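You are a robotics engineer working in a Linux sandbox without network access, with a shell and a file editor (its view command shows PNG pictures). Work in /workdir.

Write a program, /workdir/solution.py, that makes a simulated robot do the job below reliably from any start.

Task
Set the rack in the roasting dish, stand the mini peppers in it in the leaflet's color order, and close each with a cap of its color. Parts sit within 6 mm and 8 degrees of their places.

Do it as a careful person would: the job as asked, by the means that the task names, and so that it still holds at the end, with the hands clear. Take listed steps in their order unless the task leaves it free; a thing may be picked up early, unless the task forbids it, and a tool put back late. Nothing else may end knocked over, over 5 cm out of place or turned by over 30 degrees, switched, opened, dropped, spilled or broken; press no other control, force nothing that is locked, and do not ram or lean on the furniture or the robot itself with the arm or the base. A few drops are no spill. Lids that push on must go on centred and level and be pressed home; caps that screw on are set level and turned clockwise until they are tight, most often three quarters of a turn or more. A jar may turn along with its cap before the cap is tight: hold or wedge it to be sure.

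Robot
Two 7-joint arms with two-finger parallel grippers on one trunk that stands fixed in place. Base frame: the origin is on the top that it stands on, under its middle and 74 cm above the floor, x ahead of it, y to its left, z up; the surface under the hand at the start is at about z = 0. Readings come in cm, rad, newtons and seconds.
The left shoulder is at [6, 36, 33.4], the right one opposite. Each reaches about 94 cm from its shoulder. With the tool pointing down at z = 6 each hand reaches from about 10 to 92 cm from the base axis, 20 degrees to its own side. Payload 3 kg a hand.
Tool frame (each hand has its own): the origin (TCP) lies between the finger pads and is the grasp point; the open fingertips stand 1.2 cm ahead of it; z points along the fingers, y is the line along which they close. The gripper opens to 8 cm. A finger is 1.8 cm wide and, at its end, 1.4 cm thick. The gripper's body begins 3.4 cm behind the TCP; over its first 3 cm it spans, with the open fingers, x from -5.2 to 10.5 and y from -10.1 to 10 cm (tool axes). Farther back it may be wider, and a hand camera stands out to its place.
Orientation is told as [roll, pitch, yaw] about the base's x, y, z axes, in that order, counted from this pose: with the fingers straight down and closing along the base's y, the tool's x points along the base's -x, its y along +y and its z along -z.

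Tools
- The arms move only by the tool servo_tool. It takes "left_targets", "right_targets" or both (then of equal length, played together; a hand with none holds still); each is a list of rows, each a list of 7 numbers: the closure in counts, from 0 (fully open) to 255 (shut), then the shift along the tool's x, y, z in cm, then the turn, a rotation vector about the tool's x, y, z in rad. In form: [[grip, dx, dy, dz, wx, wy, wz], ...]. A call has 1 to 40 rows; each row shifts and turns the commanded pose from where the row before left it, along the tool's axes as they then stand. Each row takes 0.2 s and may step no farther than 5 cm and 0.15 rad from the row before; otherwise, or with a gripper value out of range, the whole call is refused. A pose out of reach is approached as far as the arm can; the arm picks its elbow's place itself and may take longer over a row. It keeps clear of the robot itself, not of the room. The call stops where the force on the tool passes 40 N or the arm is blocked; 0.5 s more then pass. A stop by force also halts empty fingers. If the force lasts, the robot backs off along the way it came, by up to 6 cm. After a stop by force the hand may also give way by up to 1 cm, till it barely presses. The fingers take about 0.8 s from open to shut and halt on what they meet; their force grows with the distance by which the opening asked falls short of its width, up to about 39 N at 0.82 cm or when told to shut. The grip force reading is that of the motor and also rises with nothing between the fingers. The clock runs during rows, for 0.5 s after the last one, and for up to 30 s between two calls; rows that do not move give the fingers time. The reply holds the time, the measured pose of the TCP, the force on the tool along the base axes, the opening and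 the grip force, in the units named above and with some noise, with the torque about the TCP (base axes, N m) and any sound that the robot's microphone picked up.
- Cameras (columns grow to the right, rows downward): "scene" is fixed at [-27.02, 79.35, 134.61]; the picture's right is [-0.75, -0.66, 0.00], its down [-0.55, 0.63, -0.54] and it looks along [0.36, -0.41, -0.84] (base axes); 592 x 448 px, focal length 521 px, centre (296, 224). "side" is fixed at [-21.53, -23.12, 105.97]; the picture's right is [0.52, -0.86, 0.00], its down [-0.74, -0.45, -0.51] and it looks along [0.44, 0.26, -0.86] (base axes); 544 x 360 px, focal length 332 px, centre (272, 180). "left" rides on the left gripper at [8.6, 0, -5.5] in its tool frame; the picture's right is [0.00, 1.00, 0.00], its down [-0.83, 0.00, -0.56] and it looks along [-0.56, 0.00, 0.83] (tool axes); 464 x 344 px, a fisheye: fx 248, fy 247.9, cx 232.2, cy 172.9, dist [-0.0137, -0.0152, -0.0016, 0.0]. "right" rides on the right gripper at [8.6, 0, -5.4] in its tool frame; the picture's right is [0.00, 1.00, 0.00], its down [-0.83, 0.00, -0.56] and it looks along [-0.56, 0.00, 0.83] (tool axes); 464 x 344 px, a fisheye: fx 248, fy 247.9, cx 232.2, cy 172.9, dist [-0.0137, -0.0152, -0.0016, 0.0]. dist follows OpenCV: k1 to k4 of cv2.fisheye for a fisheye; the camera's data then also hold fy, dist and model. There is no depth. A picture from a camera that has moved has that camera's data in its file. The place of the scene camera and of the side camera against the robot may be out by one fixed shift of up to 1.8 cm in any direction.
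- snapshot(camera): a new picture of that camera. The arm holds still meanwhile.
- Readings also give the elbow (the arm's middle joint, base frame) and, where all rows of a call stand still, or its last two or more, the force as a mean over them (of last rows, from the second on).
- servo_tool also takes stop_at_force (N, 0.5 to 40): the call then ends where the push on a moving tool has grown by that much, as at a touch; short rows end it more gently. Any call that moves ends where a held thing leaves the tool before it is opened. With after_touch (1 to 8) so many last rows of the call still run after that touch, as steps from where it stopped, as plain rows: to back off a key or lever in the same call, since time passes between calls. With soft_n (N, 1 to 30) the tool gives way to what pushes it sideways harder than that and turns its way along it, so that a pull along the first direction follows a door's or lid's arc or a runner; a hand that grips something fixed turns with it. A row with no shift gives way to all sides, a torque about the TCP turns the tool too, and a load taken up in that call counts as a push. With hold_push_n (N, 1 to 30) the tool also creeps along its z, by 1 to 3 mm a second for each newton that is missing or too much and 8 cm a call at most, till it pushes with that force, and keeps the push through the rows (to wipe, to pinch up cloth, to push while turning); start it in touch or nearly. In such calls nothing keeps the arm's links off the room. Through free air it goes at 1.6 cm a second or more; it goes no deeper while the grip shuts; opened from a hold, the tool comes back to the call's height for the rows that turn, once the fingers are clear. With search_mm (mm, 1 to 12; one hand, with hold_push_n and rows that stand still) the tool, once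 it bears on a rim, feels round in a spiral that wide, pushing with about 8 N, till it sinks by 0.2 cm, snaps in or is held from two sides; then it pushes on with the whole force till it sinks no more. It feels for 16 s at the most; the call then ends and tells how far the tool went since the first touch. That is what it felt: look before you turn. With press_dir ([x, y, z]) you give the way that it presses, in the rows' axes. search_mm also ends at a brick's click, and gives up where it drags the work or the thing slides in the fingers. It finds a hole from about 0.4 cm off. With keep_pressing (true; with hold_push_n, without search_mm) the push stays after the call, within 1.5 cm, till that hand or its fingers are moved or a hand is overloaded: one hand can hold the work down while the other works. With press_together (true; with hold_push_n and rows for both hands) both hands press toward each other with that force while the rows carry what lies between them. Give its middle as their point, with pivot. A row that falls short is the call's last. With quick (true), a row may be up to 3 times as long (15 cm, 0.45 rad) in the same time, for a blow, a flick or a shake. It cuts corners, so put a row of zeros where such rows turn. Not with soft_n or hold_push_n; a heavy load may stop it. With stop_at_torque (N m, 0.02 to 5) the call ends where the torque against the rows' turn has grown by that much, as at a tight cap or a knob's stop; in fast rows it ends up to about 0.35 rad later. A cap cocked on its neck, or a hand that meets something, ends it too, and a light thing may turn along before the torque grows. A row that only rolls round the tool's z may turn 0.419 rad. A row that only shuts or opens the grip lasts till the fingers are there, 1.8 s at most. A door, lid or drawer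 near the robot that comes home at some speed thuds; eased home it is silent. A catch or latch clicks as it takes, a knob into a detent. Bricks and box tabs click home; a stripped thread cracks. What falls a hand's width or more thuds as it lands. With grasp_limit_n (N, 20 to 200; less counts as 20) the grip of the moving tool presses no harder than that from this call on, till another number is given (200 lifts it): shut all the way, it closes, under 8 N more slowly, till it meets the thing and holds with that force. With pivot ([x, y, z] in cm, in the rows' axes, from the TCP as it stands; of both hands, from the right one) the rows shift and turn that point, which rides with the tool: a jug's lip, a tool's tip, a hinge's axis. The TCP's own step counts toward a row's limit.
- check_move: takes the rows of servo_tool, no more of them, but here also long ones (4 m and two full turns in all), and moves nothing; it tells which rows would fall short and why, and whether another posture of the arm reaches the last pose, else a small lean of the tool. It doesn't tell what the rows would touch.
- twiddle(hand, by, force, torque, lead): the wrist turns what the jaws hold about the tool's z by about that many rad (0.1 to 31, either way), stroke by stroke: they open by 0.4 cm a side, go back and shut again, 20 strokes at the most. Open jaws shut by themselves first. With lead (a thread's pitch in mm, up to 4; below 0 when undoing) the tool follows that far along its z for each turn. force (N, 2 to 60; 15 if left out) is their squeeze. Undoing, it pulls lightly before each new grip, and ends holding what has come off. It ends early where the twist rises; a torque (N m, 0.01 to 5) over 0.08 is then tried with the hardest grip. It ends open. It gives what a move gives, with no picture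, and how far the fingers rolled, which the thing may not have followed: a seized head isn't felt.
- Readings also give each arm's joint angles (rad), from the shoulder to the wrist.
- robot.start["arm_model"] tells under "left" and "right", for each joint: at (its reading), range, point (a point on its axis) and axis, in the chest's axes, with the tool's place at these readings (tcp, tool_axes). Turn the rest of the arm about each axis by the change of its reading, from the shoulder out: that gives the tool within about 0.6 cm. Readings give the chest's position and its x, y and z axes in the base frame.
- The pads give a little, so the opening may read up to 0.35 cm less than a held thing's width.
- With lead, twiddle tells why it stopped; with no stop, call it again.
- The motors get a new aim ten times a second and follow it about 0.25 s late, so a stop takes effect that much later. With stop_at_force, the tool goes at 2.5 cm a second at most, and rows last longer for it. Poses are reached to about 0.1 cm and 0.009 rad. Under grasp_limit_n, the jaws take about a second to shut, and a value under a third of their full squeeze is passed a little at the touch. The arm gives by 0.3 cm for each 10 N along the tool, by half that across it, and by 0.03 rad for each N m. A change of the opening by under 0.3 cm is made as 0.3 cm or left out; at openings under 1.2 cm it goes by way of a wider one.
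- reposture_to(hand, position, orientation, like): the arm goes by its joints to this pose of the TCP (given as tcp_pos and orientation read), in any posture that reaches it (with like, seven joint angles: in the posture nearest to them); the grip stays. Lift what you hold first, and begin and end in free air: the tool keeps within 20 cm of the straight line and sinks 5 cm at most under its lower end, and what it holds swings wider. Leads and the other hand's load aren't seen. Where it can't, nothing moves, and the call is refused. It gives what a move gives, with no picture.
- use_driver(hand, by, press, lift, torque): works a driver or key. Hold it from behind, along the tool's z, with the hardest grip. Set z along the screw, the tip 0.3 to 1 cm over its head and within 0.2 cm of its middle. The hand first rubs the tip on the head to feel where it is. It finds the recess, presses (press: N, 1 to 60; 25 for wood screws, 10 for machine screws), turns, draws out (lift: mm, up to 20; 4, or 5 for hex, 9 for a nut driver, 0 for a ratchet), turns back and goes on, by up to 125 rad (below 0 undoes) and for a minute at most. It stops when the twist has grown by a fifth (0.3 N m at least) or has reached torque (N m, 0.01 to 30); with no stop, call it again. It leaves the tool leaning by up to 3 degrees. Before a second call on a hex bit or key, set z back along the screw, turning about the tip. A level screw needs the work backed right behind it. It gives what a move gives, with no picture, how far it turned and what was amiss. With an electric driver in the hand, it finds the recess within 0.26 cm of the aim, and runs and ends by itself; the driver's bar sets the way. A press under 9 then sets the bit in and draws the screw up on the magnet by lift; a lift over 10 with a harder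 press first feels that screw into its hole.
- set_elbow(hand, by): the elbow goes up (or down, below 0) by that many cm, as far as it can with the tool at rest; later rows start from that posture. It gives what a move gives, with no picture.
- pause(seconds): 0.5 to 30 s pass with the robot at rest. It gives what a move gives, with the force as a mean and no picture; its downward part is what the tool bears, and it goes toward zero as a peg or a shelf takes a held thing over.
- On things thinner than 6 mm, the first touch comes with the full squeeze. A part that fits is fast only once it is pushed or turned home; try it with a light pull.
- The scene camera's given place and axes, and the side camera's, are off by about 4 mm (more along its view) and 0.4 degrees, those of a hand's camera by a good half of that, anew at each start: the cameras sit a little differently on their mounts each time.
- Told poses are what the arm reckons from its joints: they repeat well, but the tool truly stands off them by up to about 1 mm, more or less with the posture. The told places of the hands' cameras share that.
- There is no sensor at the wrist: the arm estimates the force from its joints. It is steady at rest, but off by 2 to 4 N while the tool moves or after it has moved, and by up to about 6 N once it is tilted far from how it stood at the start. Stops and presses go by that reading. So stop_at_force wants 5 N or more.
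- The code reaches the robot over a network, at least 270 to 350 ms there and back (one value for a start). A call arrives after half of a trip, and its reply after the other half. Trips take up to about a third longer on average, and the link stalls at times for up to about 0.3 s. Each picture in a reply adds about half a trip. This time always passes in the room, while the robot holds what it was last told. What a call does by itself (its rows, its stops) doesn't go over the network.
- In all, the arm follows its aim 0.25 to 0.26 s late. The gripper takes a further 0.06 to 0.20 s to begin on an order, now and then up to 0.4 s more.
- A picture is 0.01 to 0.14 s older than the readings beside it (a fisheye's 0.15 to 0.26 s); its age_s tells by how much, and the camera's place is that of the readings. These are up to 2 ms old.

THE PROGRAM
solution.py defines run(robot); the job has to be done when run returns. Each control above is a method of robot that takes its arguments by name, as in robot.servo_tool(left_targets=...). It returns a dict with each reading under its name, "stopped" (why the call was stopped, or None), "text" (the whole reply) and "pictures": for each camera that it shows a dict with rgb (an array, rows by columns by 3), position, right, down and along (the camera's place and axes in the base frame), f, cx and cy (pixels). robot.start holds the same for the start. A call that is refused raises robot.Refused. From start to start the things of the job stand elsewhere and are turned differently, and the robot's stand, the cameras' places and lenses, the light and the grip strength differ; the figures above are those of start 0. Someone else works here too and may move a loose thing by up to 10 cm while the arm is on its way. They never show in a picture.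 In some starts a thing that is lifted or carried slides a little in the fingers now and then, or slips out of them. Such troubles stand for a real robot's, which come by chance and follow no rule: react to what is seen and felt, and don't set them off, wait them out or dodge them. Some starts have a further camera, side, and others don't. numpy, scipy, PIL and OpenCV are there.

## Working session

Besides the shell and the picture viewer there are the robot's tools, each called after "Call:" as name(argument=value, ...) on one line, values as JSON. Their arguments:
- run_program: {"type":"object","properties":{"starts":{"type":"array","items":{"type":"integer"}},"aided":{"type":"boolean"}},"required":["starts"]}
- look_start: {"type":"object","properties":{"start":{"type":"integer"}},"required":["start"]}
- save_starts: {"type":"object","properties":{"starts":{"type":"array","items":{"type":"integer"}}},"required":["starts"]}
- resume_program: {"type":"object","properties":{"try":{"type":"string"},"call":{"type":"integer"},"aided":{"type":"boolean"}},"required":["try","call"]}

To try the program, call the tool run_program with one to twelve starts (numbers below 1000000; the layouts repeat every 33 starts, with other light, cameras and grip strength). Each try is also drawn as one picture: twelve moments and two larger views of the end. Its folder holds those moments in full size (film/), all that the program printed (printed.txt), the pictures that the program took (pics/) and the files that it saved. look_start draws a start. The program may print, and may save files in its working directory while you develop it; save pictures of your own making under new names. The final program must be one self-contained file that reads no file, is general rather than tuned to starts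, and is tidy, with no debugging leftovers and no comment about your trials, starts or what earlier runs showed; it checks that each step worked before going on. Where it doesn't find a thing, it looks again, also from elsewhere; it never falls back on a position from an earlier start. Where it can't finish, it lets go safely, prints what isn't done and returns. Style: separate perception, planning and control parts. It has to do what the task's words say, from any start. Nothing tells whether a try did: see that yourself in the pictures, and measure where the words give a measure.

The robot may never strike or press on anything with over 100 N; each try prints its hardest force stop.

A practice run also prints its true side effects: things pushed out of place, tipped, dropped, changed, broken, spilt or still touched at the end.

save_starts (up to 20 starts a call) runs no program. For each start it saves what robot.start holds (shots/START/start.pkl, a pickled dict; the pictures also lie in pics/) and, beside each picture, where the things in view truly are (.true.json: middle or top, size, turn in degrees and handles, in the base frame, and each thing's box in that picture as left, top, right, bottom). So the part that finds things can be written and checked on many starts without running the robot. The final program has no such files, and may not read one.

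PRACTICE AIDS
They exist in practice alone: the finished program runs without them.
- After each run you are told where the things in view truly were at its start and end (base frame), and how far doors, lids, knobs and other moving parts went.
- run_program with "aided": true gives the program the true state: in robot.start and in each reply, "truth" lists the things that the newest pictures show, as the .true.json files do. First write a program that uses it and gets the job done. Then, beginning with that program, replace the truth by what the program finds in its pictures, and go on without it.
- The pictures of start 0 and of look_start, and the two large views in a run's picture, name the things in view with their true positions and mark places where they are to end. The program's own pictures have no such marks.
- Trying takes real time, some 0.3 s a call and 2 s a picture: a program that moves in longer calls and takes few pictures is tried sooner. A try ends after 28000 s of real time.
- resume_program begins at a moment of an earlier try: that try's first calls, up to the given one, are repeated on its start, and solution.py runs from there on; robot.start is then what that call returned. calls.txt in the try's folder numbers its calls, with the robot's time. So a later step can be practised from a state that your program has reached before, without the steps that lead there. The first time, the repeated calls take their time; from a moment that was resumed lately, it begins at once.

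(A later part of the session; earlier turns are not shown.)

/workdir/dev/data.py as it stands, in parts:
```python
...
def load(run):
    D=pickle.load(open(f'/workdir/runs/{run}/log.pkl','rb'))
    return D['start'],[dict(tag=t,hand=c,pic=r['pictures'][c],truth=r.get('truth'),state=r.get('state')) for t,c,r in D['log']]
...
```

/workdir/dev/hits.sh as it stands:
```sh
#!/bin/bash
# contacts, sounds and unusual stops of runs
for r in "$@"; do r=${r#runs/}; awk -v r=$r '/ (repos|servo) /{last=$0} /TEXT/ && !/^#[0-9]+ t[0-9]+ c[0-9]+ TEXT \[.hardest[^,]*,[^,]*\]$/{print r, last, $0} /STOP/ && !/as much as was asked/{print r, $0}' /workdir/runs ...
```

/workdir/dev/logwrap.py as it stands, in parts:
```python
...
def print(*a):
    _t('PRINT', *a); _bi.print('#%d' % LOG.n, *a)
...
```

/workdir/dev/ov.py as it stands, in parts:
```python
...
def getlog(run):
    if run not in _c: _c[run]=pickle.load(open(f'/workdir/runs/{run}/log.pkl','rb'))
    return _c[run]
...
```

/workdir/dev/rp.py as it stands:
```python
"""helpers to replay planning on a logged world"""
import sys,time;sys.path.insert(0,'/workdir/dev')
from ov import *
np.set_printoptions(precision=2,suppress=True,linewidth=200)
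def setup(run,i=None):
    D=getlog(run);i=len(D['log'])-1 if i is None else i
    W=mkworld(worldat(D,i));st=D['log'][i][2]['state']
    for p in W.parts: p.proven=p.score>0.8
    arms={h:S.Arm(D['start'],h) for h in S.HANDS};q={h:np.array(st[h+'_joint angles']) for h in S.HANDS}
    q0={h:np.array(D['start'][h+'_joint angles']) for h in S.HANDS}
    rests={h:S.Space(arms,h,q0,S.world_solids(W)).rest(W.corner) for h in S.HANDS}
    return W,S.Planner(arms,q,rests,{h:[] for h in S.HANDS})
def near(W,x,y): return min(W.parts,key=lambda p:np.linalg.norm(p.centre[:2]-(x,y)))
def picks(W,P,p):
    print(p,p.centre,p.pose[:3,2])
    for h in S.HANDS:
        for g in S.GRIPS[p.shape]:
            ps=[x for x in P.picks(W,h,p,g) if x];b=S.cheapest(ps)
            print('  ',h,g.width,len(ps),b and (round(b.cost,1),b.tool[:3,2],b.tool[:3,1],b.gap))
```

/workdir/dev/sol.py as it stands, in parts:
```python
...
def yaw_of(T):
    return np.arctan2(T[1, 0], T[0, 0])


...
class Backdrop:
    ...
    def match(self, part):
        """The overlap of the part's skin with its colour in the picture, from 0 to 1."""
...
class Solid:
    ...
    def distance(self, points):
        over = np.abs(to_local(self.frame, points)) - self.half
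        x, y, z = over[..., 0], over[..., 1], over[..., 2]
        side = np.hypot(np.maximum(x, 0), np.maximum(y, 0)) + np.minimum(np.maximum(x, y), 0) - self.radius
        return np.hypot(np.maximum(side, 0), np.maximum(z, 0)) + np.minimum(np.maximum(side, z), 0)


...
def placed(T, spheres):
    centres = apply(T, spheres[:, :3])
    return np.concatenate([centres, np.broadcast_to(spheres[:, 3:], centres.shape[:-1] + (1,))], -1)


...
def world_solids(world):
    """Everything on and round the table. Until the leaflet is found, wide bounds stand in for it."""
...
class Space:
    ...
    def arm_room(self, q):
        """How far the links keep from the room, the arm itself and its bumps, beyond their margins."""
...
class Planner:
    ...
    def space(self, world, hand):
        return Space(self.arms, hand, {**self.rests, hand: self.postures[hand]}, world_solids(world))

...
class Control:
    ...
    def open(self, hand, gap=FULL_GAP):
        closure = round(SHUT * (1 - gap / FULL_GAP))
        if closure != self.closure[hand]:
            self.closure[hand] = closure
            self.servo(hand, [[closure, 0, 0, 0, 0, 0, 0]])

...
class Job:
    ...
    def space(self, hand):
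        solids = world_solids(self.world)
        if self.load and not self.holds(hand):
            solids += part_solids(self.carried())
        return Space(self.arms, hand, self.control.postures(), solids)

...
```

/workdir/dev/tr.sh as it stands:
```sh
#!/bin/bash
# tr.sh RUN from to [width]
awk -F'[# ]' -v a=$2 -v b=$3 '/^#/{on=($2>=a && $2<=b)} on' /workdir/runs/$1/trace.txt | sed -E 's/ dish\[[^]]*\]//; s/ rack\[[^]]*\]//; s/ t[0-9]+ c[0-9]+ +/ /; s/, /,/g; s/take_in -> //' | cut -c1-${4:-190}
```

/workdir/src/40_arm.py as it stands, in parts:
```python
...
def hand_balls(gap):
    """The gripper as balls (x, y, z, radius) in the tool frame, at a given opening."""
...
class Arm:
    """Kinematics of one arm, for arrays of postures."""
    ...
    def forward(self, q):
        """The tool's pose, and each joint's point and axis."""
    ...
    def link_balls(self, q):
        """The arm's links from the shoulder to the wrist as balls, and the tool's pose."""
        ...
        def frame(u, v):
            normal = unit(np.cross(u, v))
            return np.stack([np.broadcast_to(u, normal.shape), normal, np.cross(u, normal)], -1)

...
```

```bash
cd /workdir && export OMP_NUM_THREADS=1 && bash dev/hits.sh runs/017*; python3 dev/judge.py runs/017*; bash dev/tr.sh 017_start13 312 326 260
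```

```text
017_start12 #166 repos right [42.07,-40.78,43.35] #166 TEXT ['heard: thud']
017_start13 #320 repos left [47.99,55.74,8.53] dq[0.4,0.2,-0.4,-0.4,0.7,1.2,2.8] STOP stopped (left hand): the arm was blocked
017_start13 #320 repos left [47.99,55.74,8.53] dq[0.4,0.2,-0.4,-0.4,0.7,1.2,2.8] STOP stopped (left hand): the arm was blocked
017_start13 #321 repos left [52.29,51.14,11.58] #321 TEXT ['the left wrist leant on something,up to 8 N']
017_start11 rack [-0.01  0.1 ] -0.2 | n 7 7 pepper/rack 0.11/0.33 /dish 0.14/0.25 | cap/pepper 0.17/0.22 /rack 0.16/0.22 /dish 0.11/0.24 z [3.2, 7.3] tilt 0 dish err [-0.11  0.14]
017_start12 rack [-0.1  0. ] -0.3 | n 7 7 pepper/rack 0.17/0.24 /dish 0.14/0.30 | cap/pepper 0.10/0.22 /rack 0.14/0.27 /dish 0.14/0.28 z [3.2, 7.3] tilt 0 dish err [ 0.02 -0.1 ]
017_start13 rack [0. 0.] 0.6 | n 7 7 pepper/rack 0.24/0.38 /dish 0.20/0.30 | cap/pepper 0.14/0.22 /rack 0.17/0.23 /dish 0.15/0.31 z [3.2, 7.3] tilt 0 dish err [-0.1   0.15]
017_start5 rack [0. 0.] 0.4 | n 7 7 pepper/rack 0.12/0.31 /dish 0.15/0.40 | cap/pepper 0.12/0.20 /rack 0.19/0.29 /dish 0.16/0.28 z [3.2, 7.3] tilt 0 dish err [-0.15  0.03]
017_start7 rack [-0.   0.1] -0.0 | n 7 7 pepper/rack 0.12/0.26 /dish 0.07/0.31 | cap/pepper 0.14/0.22 /rack 0.19/0.33 /dish 0.18/0.34 z [3.2, 7.3] tilt 0 dish err [-0.18 -0.22]
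017_start8 rack [ 0.1  -0.01] -0.3 | n 7 7 pepper/rack 0.20/0.40 /dish 0.17/0.45 | cap/pepper 0.12/0.22 /rack 0.18/0.32 /dish 0.16/0.31 z [3.2, 7.3] tilt 0 dish err [ 0.03 -0.13]
#312 repos left [44.18,48.64,28.12] gap 5.67 F [0.6,1.5,0.4]   
#313 repos left [52.31,51.07,11.48] gap 5.67 F [2.4,1.8,-0.1]   
#314 servo left [52.33,51.08,11.5] gap 5.98 F [2.6,2.0,0.2]   
#315 pic72 8P 8C
#315 take orange cap c[52.2,50.97,1.62] tilt28 s0.94 v3 | left tcp[52.3,51.2,2.6] z[0.56,-0.47,-0.69] cost4.9 | left tcp[56.4,56.2,3.1] z[0.27,0.16,-0.95] cost2.5
#316 servo left [52.34,51.22,8.58] gap 5.98 F [2.4,0.9,1.8]   
#317 servo left [52.36,51.18,2.58] gap 5.98 F [0.1,-0.3,0.0] {'stop_at_force': 8.0}  
#318 servo left [52.36,51.19,2.57] gap 4.47 F [0.0,-0.4,-0.1] {'grasp_limit_n': 20}  
#319 servo left [52.27,51.14,11.55] gap 4.47 F [-0.7,2.3,0.4]   
#319 plan_place -> left tcp[56.4,56.2,3.1] z[0.27,0.16,-0.95] cost2.5
#320 repos left [47.99,55.74,8.53] gap 4.47 F [1.5,0.7,1.8]  dq[0.4,0.2,-0.4,-0.4,0.7,1.2,2.8] STOP stopped (left hand): the arm was blocked; the commanded pose is now the measured one
#320 TEXT ['the left wrist leant on something,up to 50 N']
#321 repos left [52.29,51.14,11.58] gap 4.47 F [2.8,2.7,0.4]   
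#321 TEXT ['the left wrist leant on something,up to 8 N']
#321 PRINT Trying again: the left arm met something.
#321 plan_place -> None
#321 plan_place -> None
#321 plan_place -> None
#321 plan_place -> None
#321 plan_place -> None
#321 plan_place -> left tcp[56.0,56.0,2.7] z[0.49,-0.49,-0.72] cost2.6
#321 plan_place -> left tcp[56.0,56.0,2.7] z[0.49,-0.49,-0.72] cost2.6
#322 repos left [56.03,55.95,11.68] gap 4.47 F [-0.1,0.0,0.5]   
#323 pic73 8P 7C LOAD orange cap c[56.0,56.1,10.21] tilt24 s0.52 v1 intool[-2.22,-0.05,1.42]
#323 plan_place -> left tcp[56.1,55.8,3.1] z[0.59,-0.33,-0.74] cost1.6
#324 servo left [56.06,55.85,10.07] gap 4.47 F [0.3,1.2,0.7]   
#325 servo left [56.16,55.83,3.0] gap 4.47 F [1.0,2.1,0.7] {'stop_at_force': 8.0}  
#325 release orange cap c[56.08,56.04,1.54] tilt26 s0.52 v1
#326 servo left [56.16,55.81,3.02] gap 5.67 F [0.2,1.5,0.8]   
```

```bash
cd /workdir && export OMP_NUM_THREADS=1 && cat > dev/bump.py <<'E'
"""bump.py RUN call hand : where the arm was at a stop, against the model"""
import sys;sys.path.insert(0,'/workdir/dev')
from rp import *
run,n,h=sys.argv[1],int(sys.argv[2]),sys.argv[3]
D=getlog(run);i=max(k for k,l in enumerate(D['log']) if int(l[0][1:])<=n)
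W,P=setup(run,i);arm=P.arms[h]
m=max(k for k in D['qs'] if k<n)
q0,q1=np.array(D['qs'][m][h]),np.array(D['qs'][n][h])
print('before',q0,'\nstop  ',q1,'\ncorner',W.corner,'leaflet',W.leaflet[:3,3],np.degrees(S.yaw_of(W.leaflet)))
if 'likes' in D: print('like  ',D['likes'].get(n))
L,tool=arm.link_balls(q1);H=S.placed(tool,S.hand_balls(4.5))
print(tool[:3,3],tool[:3,2])
for k,s in enumerate(S.world_solids(W)):
    d=s.distance(L[:,:3])-L[:,3];e=s.distance(H[:,:3])-H[:,3]
    if min(d[4:].min(),e.min())<3.5: print(k,s.frame[:3,3],s.half,'link',d[4:].argmin()+4,d[4:].min().round(1),'hand',e.argmin(),e.min().round(1))
print(L[8:].round(1))
E
python3 dev/bump.py 017_start13 320 left; grep -n "^#320" runs/017_start13/trace.txt
```

```text
before [ 0.04  0.27 -0.51  2.46  1.58  0.85  0.96] 
stop   [-0.11  0.54 -0.38  2.03  0.28  1.26  0.19] 
corner [ 68.18 -52.85] leaflet [43.19 22.56 -0.  ] -2.2926029421922975
[47.95 55.76  8.49] [-0.47 -0.34 -0.81]
3 [68.88  0.   27.5 ] [  6.5 300.    3.5] link 13 -2.7 hand 104 3.9
[[49.1 47.8 42.3  4.6]
 [53.5 49.  36.6  4.2]
 [56.5 52.8 30.2  6. ]
 [52.2 58.3 30.4  5.4]
 [56.9 62.3 23.9  5.4]
 [59.5 64.1 28.4  5.6]]
429:#320 t665 c67    repos left [47.99, 55.74, 8.53] gap 4.47 F [1.5, 0.7, 1.8]  dq[0.4, 0.2, -0.4, -0.4, 0.7, 1.2, 2.8] STOP stopped (left hand): the arm was blocked; the commanded pose is now the measured one
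430:#320 t665 c67 TEXT ['the left wrist leant on something, up to 50 N']
```

```bash
cd /workdir && grep -c " repos " runs/01[3-7]*/trace.txt | awk -F: '{s+=$2} END{print s}'; grep "dq\[" runs/01[3-7]*/trace.txt | grep -v STOP | sed -E 's/runs\///; s/trace.txt//; s/ t[0-9]+ c[0-9]+ +/ /; s/gap.*dq/dq/; s/, /,/g' | cut -c1-120 | head -60; grep -c REFUSED runs/01[3-7]*/trace.txt | awk -F: '{s+=$2} END{print s}'; python3 - <<'E'
import pickle,numpy as np
D=pickle.load(open('/workdir/runs/017_start13/log.pkl','rb'));print(D['start']['arm_model']['left']['range'])
E
```

```text
2225
014_start17/:#92 repos right [34.42,-11.62,16.13] dq[-0.2,0.0,0.2,-0.0,-0.0,-0.0,-0.0] 
014_start28/:#132 repos right [11.12,-10.15,13.71] dq[0.0,-0.0,0.0,0.0,-0.2,-0.0,0.2] 
014_start4/:#81 repos left [32.69,2.3,13.51] dq[-0.2,0.0,0.2,-0.0,-0.0,0.0,0.0] 
014_start4/:#84 repos left [32.66,2.38,13.6] dq[-0.3,0.0,0.3,0.0,-0.0,-0.0,0.0] 
014_start4/:#86 repos left [32.66,2.38,13.58] dq[-0.3,0.0,0.3,0.0,-0.0,-0.0,-0.0] 
014_start4/:#88 repos left [32.66,2.38,13.58] dq[-0.3,0.0,0.3,0.0,-0.0,-0.0,0.0] 
014_start4/:#90 repos left [32.66,2.38,13.58] dq[-0.3,0.0,0.3,0.0,-0.0,-0.0,-0.0] 
014_start4/:#92 repos left [32.67,2.35,13.51] dq[-0.3,0.0,0.3,-0.0,-0.0,0.0,0.0] 
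014_start4/:#94 repos left [32.67,2.35,13.51] dq[-0.3,0.0,0.3,-0.0,-0.0,0.0,0.0] 
014_start4/:#96 repos left [32.67,2.35,13.5] dq[-0.4,0.0,0.4,-0.0,-0.0,-0.0,0.0] 
014_start4/:#98 repos left [32.67,2.37,13.49] dq[-0.3,0.0,0.3,0.0,-0.0,-0.0,0.0] 
014_start4/:#100 repos left [32.68,2.36,13.49] dq[-0.3,0.0,0.3,0.0,-0.0,-0.0,0.0] 
014_start4/:#102 repos left [32.69,2.36,13.49] dq[-0.3,0.0,0.3,0.0,-0.0,-0.0,0.0] 
014_start4/:#104 repos left [32.69,2.36,13.49] dq[-0.3,0.0,0.3,0.0,-0.0,-0.0,0.0] 
014_start4/:#106 repos left [32.68,2.38,13.48] dq[-0.3,0.0,0.3,0.0,-0.0,-0.0,0.0] 
014_start4/:#108 repos left [32.69,2.36,13.49] dq[-0.3,0.0,0.3,0.0,-0.0,-0.0,0.0] 
014_start4/:#110 repos left [32.69,2.36,13.49] dq[-0.3,0.0,0.3,0.0,-0.0,-0.0,0.0] 
014_start4/:#112 repos left [32.69,2.36,13.49] dq[-0.3,0.0,0.3,0.0,-0.0,-0.0,0.0] 
014_start4/:#114 repos left [32.69,2.36,13.49] dq[-0.3,0.0,0.3,0.0,-0.0,-0.0,0.0] 
014_start4/:#116 repos left [32.69,2.37,13.49] dq[-0.3,0.0,0.3,0.0,-0.0,-0.0,0.0] 
014_start4/:#118 repos left [32.69,2.37,13.49] dq[-0.3,0.0,0.3,0.0,-0.0,-0.0,0.0] 
014_start4/:#120 repos left [32.69,2.36,13.49] dq[-0.3,0.0,0.3,0.0,-0.0,-0.0,0.0] 
014_start4/:#122 repos left [32.69,2.36,13.49] dq[-0.3,0.0,0.3,0.0,-0.0,0.0,0.0] 
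014_start4/:#124 repos left [32.69,2.37,13.49] dq[-0.3,0.0,0.3,0.0,-0.0,-0.0,0.0] 
014_start4/:#126 repos left [32.69,2.36,13.49] dq[-0.3,0.0,0.3,0.0,-0.0,-0.0,0.0] 
014_start4/:#128 repos left [32.69,2.36,13.49] dq[-0.3,0.0,0.3,0.0,-0.0,-0.0,0.0] 
014_start4/:#130 repos left [32.69,2.36,13.49] dq[-0.3,0.0,0.3,0.0,-0.0,-0.0,0.0] 
014_start4/:#132 repos left [32.69,2.37,13.49] dq[-0.3,0.0,0.3,0.0,-0.0,-0.0,0.0] 
014_start4/:#134 repos left [32.69,2.36,13.49] dq[-0.3,0.0,0.3,0.0,-0.0,-0.0,0.0] 
014_start4/:#136 repos left [32.69,2.36,13.49] dq[-0.3,0.0,0.3,-0.0,-0.0,0.0,0.0] 
014_start4/:#138 repos left [32.69,2.36,13.49] dq[-0.3,0.0,0.3,0.0,-0.0,0.0,0.0] 
014_start4/:#140 repos left [32.69,2.36,13.49] dq[-0.3,0.0,0.3,0.0,-0.0,-0.0,0.0] 
014_start4/:#142 repos left [32.69,2.37,13.49] dq[-0.3,0.0,0.3,0.0,-0.0,-0.0,0.0] 
014_start4/:#144 repos left [32.69,2.36,13.49] dq[-0.3,0.0,0.3,0.0,-0.0,-0.0,0.0] 
014_start4/:#146 repos left [32.69,2.36,13.49] dq[-0.3,0.0,0.3,0.0,-0.0,-0.0,0.0] 
014_start4/:#148 repos left [32.69,2.36,13.49] dq[-0.3,0.0,0.3,0.0,-0.0,-0.0,0.0] 
014_start4/:#150 repos left [32.69,2.37,13.49] dq[-0.3,0.0,0.3,0.0,-0.0,-0.0,0.0] 
014_start4/:#152 repos left [32.69,2.36,13.49] dq[-0.3,0.0,0.3,0.0,-0.0,-0.0,0.0] 
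014_start4/:#154 repos left [32.69,2.36,13.49] dq[-0.3,0.0,0.3,0.0,-0.0,-0.0,0.0] 
014_start4/:#156 repos left [32.69,2.36,13.49] dq[-0.3,0.0,0.3,0.0,-0.0,-0.0,0.0] 
014_start4/:#158 repos left [32.69,2.36,13.49] dq[-0.3,0.0,0.3,0.0,-0.0,-0.0,0.0] 
014_start4/:#160 repos left [32.69,2.36,13.49] dq[-0.3,0.0,0.3,-0.0,-0.0,0.0,0.0] 
014_start4/:#162 repos left [32.69,2.37,13.48] dq[-0.3,0.0,0.3,0.0,-0.0,-0.0,0.0] 
014_start4/:#164 repos left [32.69,2.36,13.48] dq[-0.4,0.0,0.4,0.0,-0.0,-0.0,0.0] 
014_start4/:#166 repos left [32.69,2.37,13.48] dq[-0.4,0.0,0.4,0.0,-0.0,-0.0,0.0] 
014_start4/:#168 repos left [32.7,2.36,13.48] dq[-0.3,0.0,0.3,-0.0,-0.0,0.0,0.0] 
014_start4/:#170 repos left [32.69,2.38,13.47] dq[-0.3,0.0,0.3,0.0,-0.0,-0.0,0.0] 
014_start4/:#172 repos left [32.7,2.38,13.47] dq[-0.3,0.0,0.3,0.0,-0.0,-0.0,0.0] 
014_start4/:#174 repos left [32.7,2.38,13.47] dq[-0.3,0.0,0.3,0.0,-0.0,-0.0,0.0] 
014_start4/:#176 repos left [32.7,2.38,13.47] dq[-0.3,0.0,0.3,0.0,-0.0,-0.0,0.0] 
014_start6/:#141 repos left [36.03,6.96,14.19] dq[-0.2,-0.0,0.2,-0.0,-0.0,0.0,-0.0] 
015_start19/:#184 repos right [25.62,-4.62,14.14] dq[0.3,0.0,-0.3,-0.0,-0.0,-0.0,0.0] 
015_start19/:#367 repos left [51.47,28.52,17.04] dq[0.2,-0.0,-0.2,-0.0,0.0,0.0,-0.0] 
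016_start10/:#83 repos right [37.02,-1.74,19.89] dq[-0.3,-0.0,0.3,0.0,-0.0,-0.0,0.0] 
016_start17/:#223 repos left [41.51,-10.6,31.04] dq[-0.2,0.0,0.2,0.0,-0.0,0.0,0.0] 
016_start17/:#273 repos left [31.67,31.58,14.18] dq[0.2,-0.0,-0.2,-0.0,-0.0,0.0,0.0] 
016_start5/:#9 repos left [58.69,53.11,24.39] dq[-0.2,-0.0,0.2,0.0,-0.0,-0.0,0.0] 
017_start11/:#87 repos right [32.87,-22.56,19.59] dq[0.2,0.0,-0.2,-0.0,0.0,-0.0,-0.0] 
017_start11/:#276 repos left [40.5,31.6,13.41] dq[-0.2,-0.0,0.2,0.0,0.0,0.0,-0.0] 
017_start5/:#189 repos left [47.42,52.8,17.8] dq[0.2,-0.0,-0.2,-0.0,0.0,0.0,-0.0] 
27
[[-2.86234, 2.86234], [-1.72788, 1.72788], [-2.86234, 2.86234], [0.10472, 3.03687], [-2.86234, 2.86234], [-0.57596, 3.12414], [-3.64774, 2.07694]]
```

```bash
cd /workdir && export OMP_NUM_THREADS=1 && cat > dev/q.py <<'E'
import sys;sys.path.insert(0,'/workdir/dev')
from rp import *
run='017_start13';D=getlog(run)
W,P=setup(run,72);arm=P.arms['left']
q0=np.array(D['qs'][319]['left']);q1=np.array(D['qs'][320]['left']);like=q1-np.array([0.4,0.2,-0.4,-0.4,0.7,1.2,2.8])
sp=P.space(W,'left')
for q in np.linspace(q0,like,9):
    T=arm.forward(q)[0];print(q,T[:3,3],T[:3,2],sp.arm_room(q).round(1))
print(arm.forward(q1)[0][:3,2])
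E
python3 dev/q.py; sed -n 318,322p runs/017_start13/calls.txt
```

```text
[ 0.04  0.27 -0.51  2.46  1.58  0.85  0.96] [52.31 51.12 11.57] [ 0.56 -0.47 -0.69] 4.5
[-0.03  0.28 -0.44  2.45  1.33  0.75  0.51] [49.93 52.56  9.76] [ 0.4  -0.44 -0.81] 4.5
[-0.1   0.29 -0.38  2.45  1.08  0.65  0.07] [48.31 54.54  8.64] [ 0.26 -0.37 -0.89] 4.5
[-0.17  0.3  -0.31  2.45  0.83  0.55 -0.38] [47.63 56.7   8.12] [ 0.15 -0.26 -0.95] 4.5
[-0.24  0.31 -0.25  2.44  0.58  0.45 -0.83] [47.96 58.67  8.1 ] [ 0.09 -0.14 -0.99] 4.0
[-0.3   0.31 -0.18  2.44  0.33  0.35 -1.27] [49.18 60.09  8.46] [ 0.08 -0.03 -1.  ] 3.7
[-0.37  0.32 -0.11  2.43  0.08  0.26 -1.72] [51.08 60.67  9.09] [ 0.11  0.07 -0.99] 4.0
[-0.44  0.33 -0.05  2.43 -0.17  0.16 -2.16] [53.33 60.22  9.9 ] [ 0.18  0.14 -0.97] 4.5
[-0.51  0.34  0.02  2.43 -0.42  0.06 -2.61] [55.52 58.68 10.82] [ 0.27  0.17 -0.95] 4.5
[-0.47 -0.34 -0.81]
318 659.5 s servo_tool
319 661.5 s servo_tool
320 664.9 s reposture_to
321 667.7 s reposture_to
322 669.2 s reposture_to
```

```bash
cd /workdir && export OMP_NUM_THREADS=1 && cat > dev/q.py <<'E'
import sys;sys.path.insert(0,'/workdir/dev')
from rp import *
import re,glob
import matplotlib;matplotlib.use('Agg')
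E
python3 dev/q.py 2>&1 | tail -1; cat > dev/q.py <<'E'
import sys;sys.path.insert(0,'/workdir/dev')
from rp import *
import re,glob
rows=[]
for r in sorted(glob.glob('/workdir/runs/017*')):
    run=r.split('/')[-1];D=getlog(run);arms={h:S.Arm(D['start'],h) for h in S.HANDS}
    T={int(l.split()[0]):float(l.split()[1]) for l in open(r+'/calls.txt') if l[0].isdigit()}
    cpu={};rep={}
    for l in open(r+'/trace.txt'):
        m=re.match(r'#(\d+) t(\d+) c(\d+) +(\w+) (\w+)?',l)
        if m:
            n=int(m[1]);cpu.setdefault(n,int(m[3]))
            if m[4]=='repos': rep[n]=m[5]
    for n,h in rep.items():
        if n-1 not in cpu or n not in T or n-1 not in T: continue
        m=max([k for k in D['qs'] if k<n],default=None)
        if m is None: continue
        q0,q1=np.array(D['qs'][m][h]),np.array(D['qs'][n][h])
        P=arms[h].forward(np.linspace(q0,q1,20))[0][:,:3,3]
        sink=min(P[0,2],P[-1,2])-P[:,2].min();dev=np.linalg.norm(P-np.linspace(P[0],P[-1],20),axis=1).max()
        L=np.linalg.norm(np.diff(P,axis=0),axis=1).sum()
        rows.append((np.abs(q1-q0).max(),L,T[n]-T[n-1],cpu[n]-cpu[n-1],sink,dev,run,n,n-1 in rep))
A=np.array([r[:6] for r in rows]);c=np.array([r[8] for r in rows])
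print(len(A),c.sum())
X=np.c_[np.ones(len(A)),A[:,0],A[:,1],A[:,3]]
w=np.linalg.lstsq(X,A[:,2],rcond=None)[0];e=A[:,2]-X@w;print(w,e.std())
for k in np.argsort(-e)[:16]: print(np.round(rows[k][:6],1),rows[k][6:],e[k].round(1))
print('big sinks')
for k in np.argsort(-A[:,4])[:12]: print(np.round(rows[k][:6],1),rows[k][6:],e[k].round(1))
print('consecutive')
for k in sorted(np.flatnonzero(c),key=lambda k:A[k,0])[::5]: print(np.round(rows[k][:6],2),e[k].round(1))
E
python3 dev/q.py
```

```text
ModuleNotFoundError: No module named 'matplotlib'
476 170
[1.15 1.1  0.01 1.07] 0.8041084777186266
[0.3 9.1 3.6 0.  0.  0.5] ('017_start11', 220, False) 2.1
[ 1.1 86.8  6.1  1.   0.  16.2] ('017_start12', 191, False) 2.0
[ 0.4 21.   3.7  0.   0.   1.7] ('017_start5', 273, False) 1.9
[ 1.  57.9  5.4  1.   0.  12.1] ('017_start12', 334, False) 1.6
[ 2.1 46.9  8.6  3.   0.   6.9] ('017_start8', 24, False) 1.5
[ 0.8 50.7  3.9  0.   0.  10.3] ('017_start12', 290, False) 1.5
[ 0.8 21.8  3.6  0.   0.   1.4] ('017_start7', 33, False) 1.4
[ 0.7 55.1  3.8  0.   0.  10.4] ('017_start11', 79, False) 1.4
[ 1.4 35.4  6.5  2.   0.   2.6] ('017_start5', 23, False) 1.4
[ 1.7 47.4  5.8  1.   0.   9.4] ('017_start8', 177, False) 1.4
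[ 0.2 13.5  2.9  0.   0.   0.9] ('017_start13', 278, False) 1.4
[ 0.6 28.   3.4  0.   0.   3.1] ('017_start5', 305, False) 1.3
[ 0.5 22.5  3.2  0.   0.   2. ] ('017_start12', 33, False) 1.3
[ 2.2 10.4  5.   0.   1.7  4.7] ('017_start13', 169, False) 1.3
[ 1.4 49.4  8.6  4.   0.   9. ] ('017_start11', 23, False) 1.2
[ 0.6 32.3  3.3  0.   0.   5.8] ('017_start13', 238, False) 1.2
big sinks
[ 1.  17.1  2.4  0.   4.4  7.6] ('017_start5', 190, True) 0.0
[ 0.9 20.4  2.6  0.   3.1  4.4] ('017_start13', 153, True) 0.3
[ 0.7 28.   2.   0.   3.1  5.2] ('017_start5', 290, True) -0.2
[ 1.  19.5  4.8  2.   2.7  3.6] ('017_start5', 128, False) 0.3
[ 1.  10.2  1.2  2.   2.5  4.7] ('017_start11', 170, False) -3.3
[ 1.  25.5  2.9  0.   2.5  5. ] ('017_start8', 201, True) 0.4
[0.8 8.3 4.8 3.  2.1 3.9] ('017_start13', 176, False) -0.5
[0.8 6.2 5.  2.  1.9 3. ] ('017_start12', 260, False) 0.8
[ 2.2 10.4  5.   0.   1.7  4.7] ('017_start13', 169, False) 1.3
[ 1.8 50.5  4.   0.   1.6  7.4] ('017_start13', 207, False) 0.5
[0.5 4.5 4.2 2.  1.6 2.2] ('017_start7', 161, False) 0.3
[ 0.7 21.   2.   0.   1.3  2.6] ('017_start13', 161, True) -0.1
consecutive
[ 0.19 13.18  0.3   0.    0.03  0.68] -1.2
[ 0.33 10.68  1.7   0.    0.    0.44] 0.1
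[ 0.35 17.87  1.6   0.    0.    0.61] -0.1
[ 0.39 39.28  2.5   0.    0.    4.01] 0.6
[ 0.44 15.2   2.7   0.    0.    0.73] 0.9
[ 0.46 11.35  1.7   0.    0.2   0.53] -0.0
[ 0.5  21.92  1.3   0.    0.    0.81] -0.6
[ 0.52 32.15  1.9   0.    0.    3.44] -0.1
[ 0.54 33.22  2.2   0.    0.    4.94] 0.2
[ 0.56 33.65  2.    0.    0.    4.2 ] -0.0
[ 0.58 19.34  1.8   0.    0.    1.26] -0.1
[ 0.62 50.93  2.8   0.    0.    6.84] 0.6
[ 0.66 20.49  1.5   0.    0.    2.24] -0.5
[ 0.67 23.16  2.    0.    0.    2.72] -0.1
[ 0.69 38.44  2.3   0.    0.24  3.99] 0.1
[ 0.7  18.07  0.3   0.    0.    2.21] -1.8
[ 0.71 41.63  2.    0.    0.    4.24] -0.3
[ 0.73 30.25  2.7   0.    0.    3.87] 0.5
[ 0.75 30.99  2.8   0.    0.    3.6 ] 0.6
[ 0.78 30.99  2.1   0.    0.    4.13] -0.2
[ 0.82 28.28  2.2   0.    0.    2.69] -0.1
[ 0.84 32.04  2.2   1.    0.    4.54] -1.2
[ 0.88 26.4   2.5   0.    0.29  3.29] 0.2
[ 0.89 80.71  3.4   0.    0.   15.77] 0.6
[0.94 7.6  0.3  0.   0.5  1.23] -1.9
[ 0.96 18.78  2.3   0.    0.    1.42] -0.1
[ 0.97 55.75  2.6   0.    0.   10.12] -0.1
[ 1.02 56.58  2.7   0.    0.    9.82] -0.0
[ 1.06 30.58  3.5   0.    0.    3.94] 0.9
[ 1.18 48.12  2.7   1.    0.    6.45] -1.2
[ 1.2  75.5   2.9   0.    0.   15.12] -0.2
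[1.3  9.98 2.8  0.   0.   3.65] 0.1
[ 1.42 51.43  3.    0.    0.    9.26] -0.1
[ 1.92 17.12  0.4   0.    0.    1.07] -3.0
```

```bash
cd /workdir && bash dev/tr.sh 017_start12 158 176 170; echo ...;  bash dev/tr.sh 017_start12 205 220 170; echo; bash dev/tr.sh 017_start7 122 137 200; echo; bash dev/tr.sh 017_start8 122 137 200; echo; bash dev/tr.sh 017_start13 253 268 200
```

```text
#158 repos right [23.12,-7.11,25.79] gap 5.95 F [-0.3,1.8,0.2]   
#159 pic43 8P 8C
#159 clear_up {'dish'}pic43 8P 8C
#160 repos right [42.01,-40.71,43.34] gap 5.95 F [-1.4,0.3,0.3]   
#161 repos left [31.52,15.9,25.8] gap 5.85 F [1.8,0.4,2.7]   
#162 pic44 8P 8C
#163 repos left [41.94,61.07,43.36] gap 5.85 F [1.2,-0.6,0.7]   
#164 repos right [51.18,-9.12,25.78] gap 5.95 F [0.2,1.4,-1.0]   
#165 pic45 8P 8C
#166 repos right [42.07,-40.78,43.35] gap 5.95 F [-0.2,0.9,1.0]   
#166 TEXT ['heard: thud']
#167 repos left [20.16,20.13,34.14] gap 5.85 F [1.1,0.5,1.4]   
#168 pic46 9P 8C
#169 repos left [41.96,61.0,43.38] gap 5.85 F [1.6,-0.6,0.5]   
#170 repos right [37.16,-27.14,25.78] gap 5.95 F [-1.6,0.5,0.0]   
#171 pic47 9P 8C
#172 repos right [39.84,-10.42,16.8] gap 5.95 F [-2.1,-0.3,0.2]   
#173 pic48 9P 8C
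#174 repos right [42.04,-40.8,43.39] gap 5.95 F [-0.4,0.5,0.3]   
#175 repos left [41.21,36.91,25.84] gap 5.85 F [0.3,1.8,0.5]   
#176 pic49 9P 8C
...
#205 pic59 10P 8C LOAD orange pepper c[33.96,-17.94,12.9] tilt2 s0.99 v1 intool[2.45,0.01,3.62]
#205 plan_place -> left tcp[35.2,-17.9,5.2] z[-0.77,-0.01,-0.64] cost1.9
#206 servo left [35.29,-17.87,12.17] gap 4.83 F [0.8,0.0,2.0]   
#207 servo left [35.26,-17.86,5.39] gap 4.83 F [0.9,-1.5,3.6] {'stop_at_force': 8.0}  STOP stopped in row 18 (left hand): the force on the tool changed by as much as was 
#207 release orange pepper c[34.06,-17.94,4.09] tilt0 s0.99 v1
#208 servo left [35.25,-17.86,5.39] gap 6.05 F [0.8,-1.3,3.4]   
#209 servo left [35.23,-17.79,14.36] gap 6.05 F [2.0,0.4,0.7]   
#210 pic60 11P 8C
#210 next_move -> red pepper hole 3 cost 4.5
#211 repos left [36.42,1.55,14.52] gap 6.05 F [1.0,-1.3,2.0]   
#212 repos left [34.72,29.35,14.3] gap 6.05 F [1.4,-1.2,1.3]   
#213 servo left [34.74,29.32,14.3] gap 7.34 F [1.3,-1.0,1.3]   
#214 pic61 11P 8C
#214 clear_up {'dish'}pic61 11P 8C
#215 repos left [31.47,15.79,25.9] gap 7.34 F [0.7,0.7,-0.7]   
#216 pic62 11P 8C
#216 PRINT Trying again: the red pepper need not go there after all.
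#216 next_move -> orange pepper hole 0 cost 3.6
#217 repos left [42.03,61.04,43.46] gap 7.34 F [2.4,-1.3,1.0]   
#218 repos right [33.77,-17.79,14.32] gap 5.95 F [-1.8,-0.6,0.4]   
#219 servo right [33.77,-17.79,14.29] gap 7.34 F [-2.1,-0.4,0.6]   
#220 pic63 11P 8C
#220 take orange pepper c[33.56,-17.8,3.94] tilt1 s0.98 v3 | right tcp[33.6,-17.8,5.3] z[-0.16,-0.03,-0.99] cost0.3 | right tcp[35.8,4.1,4.7] z[-0.12,-0.12,-0.98] cost1.7

#122 servo right [36.19,26.71,13.73] gap 5.87 F [1.2,-1.8,-1.6]   
#123 pic33 8P 8C
#123 next_move -> red pepper hole 4 cost 3.8
#124 repos right [23.93,-13.24,14.33] gap 5.87 F [0.7,-2.4,-1.4]   
#125 servo right [23.95,-13.22,14.35] gap 7.29 F [1.0,-2.8,-1.1]   
#126 pic34 8P 8C
#126 take red pepper c[23.85,-13.26,3.95] tilt0 s0.99 v3 | right tcp[24.0,-13.2,5.3] z[-0.28,-0.19,-0.94] cost0.4 | right tcp[27.0,11.4,4.7] z[-0.18,-0.29,-0.94] cost2.1
#127 servo right [23.96,-13.12,11.3] gap 7.29 F [0.6,-2.9,0.0]   
#128 servo right [23.93,-13.1,8.01] gap 7.29 F [0.6,-0.4,0.5] {'stop_at_force': 8.0}  STOP stopped in row 11 (right hand): the force on the tool changed by as much as was asked; the commanded pose now
#129 servo right [23.98,-13.16,16.94] gap 7.29 F [0.0,-1.5,-2.2]   
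#130 pic35 8P 8C
#130 PRINT Trying again: a finger touched something on its way to the red pepper.
#130 search 
#131 repos right [25.12,-12.43,25.8] gap 7.29 F [2.1,0.1,-0.5]   
#132 pic36 8P 8C
#132 next_move -> red pepper hole 4 cost 4.0
#133 repos right [27.17,-17.39,14.42] gap 7.29 F [-0.3,-2.1,2.1]   
#134 pic37 8P 8C
#134 take red pepper c[27.02,-17.51,3.96] tilt1 s0.99 v3 | right tcp[27.1,-17.4,5.3] z[-0.24,-0.23,-0.94] cost0.5 | right tcp[27.1,11.4,4.7] z[-0.25,-0.23,-0.94] cost2.2
#135 servo right [27.01,-17.43,11.34] gap 7.29 F [-0.5,-1.6,1.2]   
#136 servo right [27.21,-17.41,5.29] gap 7.29 F [-1.3,-1.3,-0.3] {'stop_at_force': 8.0}  
#137 servo right [27.19,-17.4,5.3] gap 4.82 F [-1.1,-1.0,0.0] {'grasp_limit_n': 20}  

#122 servo right [36.38,22.05,13.63] gap 5.82 F [-1.6,1.6,1.0]   
#123 pic33 8P 8C
#123 next_move -> green pepper hole 1 cost 3.5
#124 repos right [21.66,-7.79,14.4] gap 5.82 F [-1.9,-0.4,0.5]   
#125 servo right [21.66,-7.81,14.38] gap 7.34 F [-1.9,-0.6,0.5]   
#126 pic34 8P 8C
#126 take green pepper c[21.52,-7.9,3.89] tilt1 s0.94 v3 | right tcp[21.6,-7.9,5.3] z[-0.16,-0.09,-0.98] cost0.3 | right tcp[36.9,14.1,4.7] z[-0.15,0.08,-0.98] cost2.1
#127 servo right [21.51,-7.89,11.25] gap 7.34 F [-2.6,0.1,2.8]   
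#128 servo right [21.69,-7.89,8.01] gap 7.34 F [-2.7,0.3,-0.3] {'stop_at_force': 8.0}  STOP stopped in row 10 (right hand): the force on the tool changed by as much as was asked; the commanded pose no
#129 servo right [21.6,-7.91,17.03] gap 7.34 F [-0.9,-0.4,-0.7]   
#130 pic35 8P 8C
#130 PRINT Trying again: a finger touched something on its way to the green pepper.
#130 search 
#131 repos right [22.86,-7.07,25.8] gap 7.34 F [-0.1,-0.2,1.8]   
#132 pic36 8P 8C
#132 next_move -> green pepper hole 1 cost 4.0
#133 repos right [42.03,-41.3,43.47] gap 7.34 F [-0.6,2.2,0.5]   
#134 repos left [36.29,-5.74,17.43] gap 6.05 F [0.7,0.6,0.5]   
#135 repos left [24.31,-13.57,14.28] gap 6.05 F [1.9,1.1,-0.2]   
#136 servo left [24.36,-13.55,14.29] gap 7.36 F [1.8,1.6,0.2]   
#137 pic37 8P 8C
#137 take green pepper c[24.4,-13.61,3.75] tilt3 s0.96 v3 | left tcp[24.4,-13.6,5.1] z[-0.07,0.11,-0.99] cost0.6 | left tcp[36.9,14.0,4.7] z[-0.17,0.04,-0.98] cost1.4

#253 repos left [38.25,50.8,11.66] gap 5.62 F [2.7,0.1,3.2]   
#254 servo left [38.24,50.82,11.66] gap 7.02 F [2.5,0.2,3.5]   
#255 pic58 8P 8C
#256 repos left [38.27,50.94,11.9] gap 7.02 F [0.7,0.2,1.7]   
#257 pic59 8P 8C
#257 take yellow cap c[38.27,50.86,2.28] tilt4 s0.98 v3 | left tcp[38.3,50.9,3.0] z[-0.17,0.41,-0.9] cost1.0 | left tcp[31.7,28.9,7.2] z[-0.36,0.35,-0.87] cost2.2
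#258 servo left [38.27,50.92,8.96] gap 7.02 F [0.5,0.1,1.2]   
#259 servo left [38.32,50.92,4.13] gap 7.02 F [0.7,1.3,2.2] {'stop_at_force': 8.0}  STOP stopped in row 14 (left hand): the force on the tool changed by as much as was asked; the commanded pose now li
#260 servo left [38.36,50.99,13.22] gap 7.02 F [3.4,2.4,0.5]   
#261 pic60 8P 8C
#261 PRINT Trying again: a finger touched something on its way to the yellow cap.
#261 search 
#262 repos left [39.4,49.83,25.81] gap 7.02 F [1.9,0.1,1.1]   
#263 pic61 8P 8C
#263 next_move -> yellow cap hole 2 cost 4.4
#264 repos left [40.12,53.1,12.23] gap 7.02 F [0.8,1.3,3.6]   
#265 pic62 8P 8C
#265 take yellow cap c[40.12,53.16,2.53] tilt3 s0.99 v3 | left tcp[40.1,53.1,3.2] z[-0.32,-0.41,-0.85] cost0.8 | left tcp[31.7,28.9,7.2] z[-0.49,0.12,-0.87] cost2.2
#266 servo left [40.05,53.1,9.17] gap 7.02 F [1.0,-0.9,2.6]   
#267 servo left [40.13,53.13,3.22] gap 7.02 F [1.1,1.5,2.6] {'stop_at_force': 8.0}  
#268 servo left [40.12,53.15,3.2] gap 4.42 F [1.4,1.3,2.3] {'grasp_limit_n': 20}  
```

```bash
cd /workdir && export OMP_NUM_THREADS=1 && bash dev/tr.sh 017_start12 136 159 200; bash dev/tr.sh 017_start12 176 204 170 | grep -v "repos\|servo"; python3 dev/ov.py 017_start12 4 0.9 39 40 41 42 43 45 46 47
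```

```text
#136 repos right [36.89,-18.27,14.32] gap 5.98 F [-1.0,2.0,0.2]   
#137 servo right [36.9,-18.29,14.31] gap 7.31 F [-0.8,2.1,0.3]   
#138 pic37 9P 8C
#138 take orange pepper c[36.75,-18.18,3.99] tilt3 s0.99 v3 | right tcp[36.8,-18.2,5.4] z[-0.04,0.02,-1.0] cost0.2 | right tcp[35.8,4.0,4.7] z[0.0,0.0,-1.0] cost1.5
#139 servo right [36.82,-18.11,11.38] gap 7.31 F [-0.7,-0.5,1.1]   
#140 servo right [36.76,-18.27,5.39] gap 7.31 F [-1.3,1.3,0.1] {'stop_at_force': 8.0}  
#141 servo right [36.74,-18.29,5.39] gap 4.79 F [-1.2,1.2,0.1] {'grasp_limit_n': 20}  
#142 servo right [36.78,-18.36,14.4] gap 4.79 F [0.0,-0.3,-1.3]   
#142 plan_place -> right tcp[35.7,4.0,4.7] z[0.0,0.0,-1.0] cost1.6
#143 repos right [35.72,4.02,13.67] gap 4.76 F [1.0,0.2,0.4]   
#144 pic38 8P 8C LOAD orange pepper c[35.85,4.12,12.28] tilt2 s0.96 v1 intool[-0.22,0.02,4.29]
#144 plan_place -> right tcp[35.7,3.9,4.7] z[-0.03,-0.0,-1.0] cost0.3
#145 servo right [35.74,3.88,11.62] gap 4.76 F [-1.1,-0.2,-0.2]   
#146 servo right [35.73,3.96,4.72] gap 4.76 F [-0.8,0.1,1.7] {'stop_at_force': 8.0}  
#146 release orange pepper c[35.79,4.06,3.33] tilt1 s0.96 v1
#147 servo right [35.71,3.92,4.6] gap 5.95 F [-1.1,-0.5,0.2]   
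#148 servo right [35.69,3.87,13.64] gap 5.95 F [-0.2,1.7,-0.4]   
#149 pic39 9P 8C
#149 search 
#150 repos right [41.98,-40.8,43.39] gap 5.95 F [-0.1,0.2,1.3]   
#151 repos left [36.91,4.95,25.81] gap 5.85 F [0.4,1.5,-0.6]   
#152 pic40 8P 8C
#153 repos left [32.42,16.93,25.79] gap 5.85 F [0.1,-1.0,0.4]   
#154 pic41 8P 8C
#155 repos left [39.2,18.94,25.74] gap 5.85 F [-0.8,0.1,1.6]   
#156 pic42 8P 8C
#157 repos left [41.97,61.05,43.39] gap 5.85 F [0.7,-0.8,0.7]   
#158 repos right [23.12,-7.11,25.79] gap 5.95 F [-0.3,1.8,0.2]   
#159 pic43 8P 8C
#159 clear_up {'dish'}pic43 8P 8C
#176 pic49 9P 8C
#179 pic50 9P 8C
#181 pic51 9P 8C
#184 pic52 10P 8C
#186 pic53 11P 8C
#188 pic54 10P 8C
#190 pic55 11P 8C
#190 next_move -> orange pepper hole 0 cost 7.3
#194 pic56 11P 8C
#197 pic57 11P 8C
#197 take orange pepper c[41.51,-10.2,2.56] tilt88 s0.98 v3 | left tcp[40.8,-11.3,2.8] z[0.38,0.64,-0.66] cost1.7 | left tcp[36.0,3.8,4.6] z[-0.46,0.45,-0.77] cost2.6
#201 plan_place -> left tcp[36.0,3.8,4.6] z[-0.46,0.45,-0.77] cost2.6
#203 pic58 10P 8C LOAD orange pepper c[35.17,4.32,12.17] tilt11 s0.98 v1 intool[2.5,0.03,3.57]
#203 plan_place -> None
#203 PRINT Trying again: the orange pepper could not be set down there.
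#203 plan_place -> left tcp[35.2,-17.8,5.2] z[-0.78,-0.03,-0.63] cost4.0
#203 plan_place -> left tcp[35.2,-17.8,5.2] z[-0.78,-0.03,-0.63] cost4.0
```

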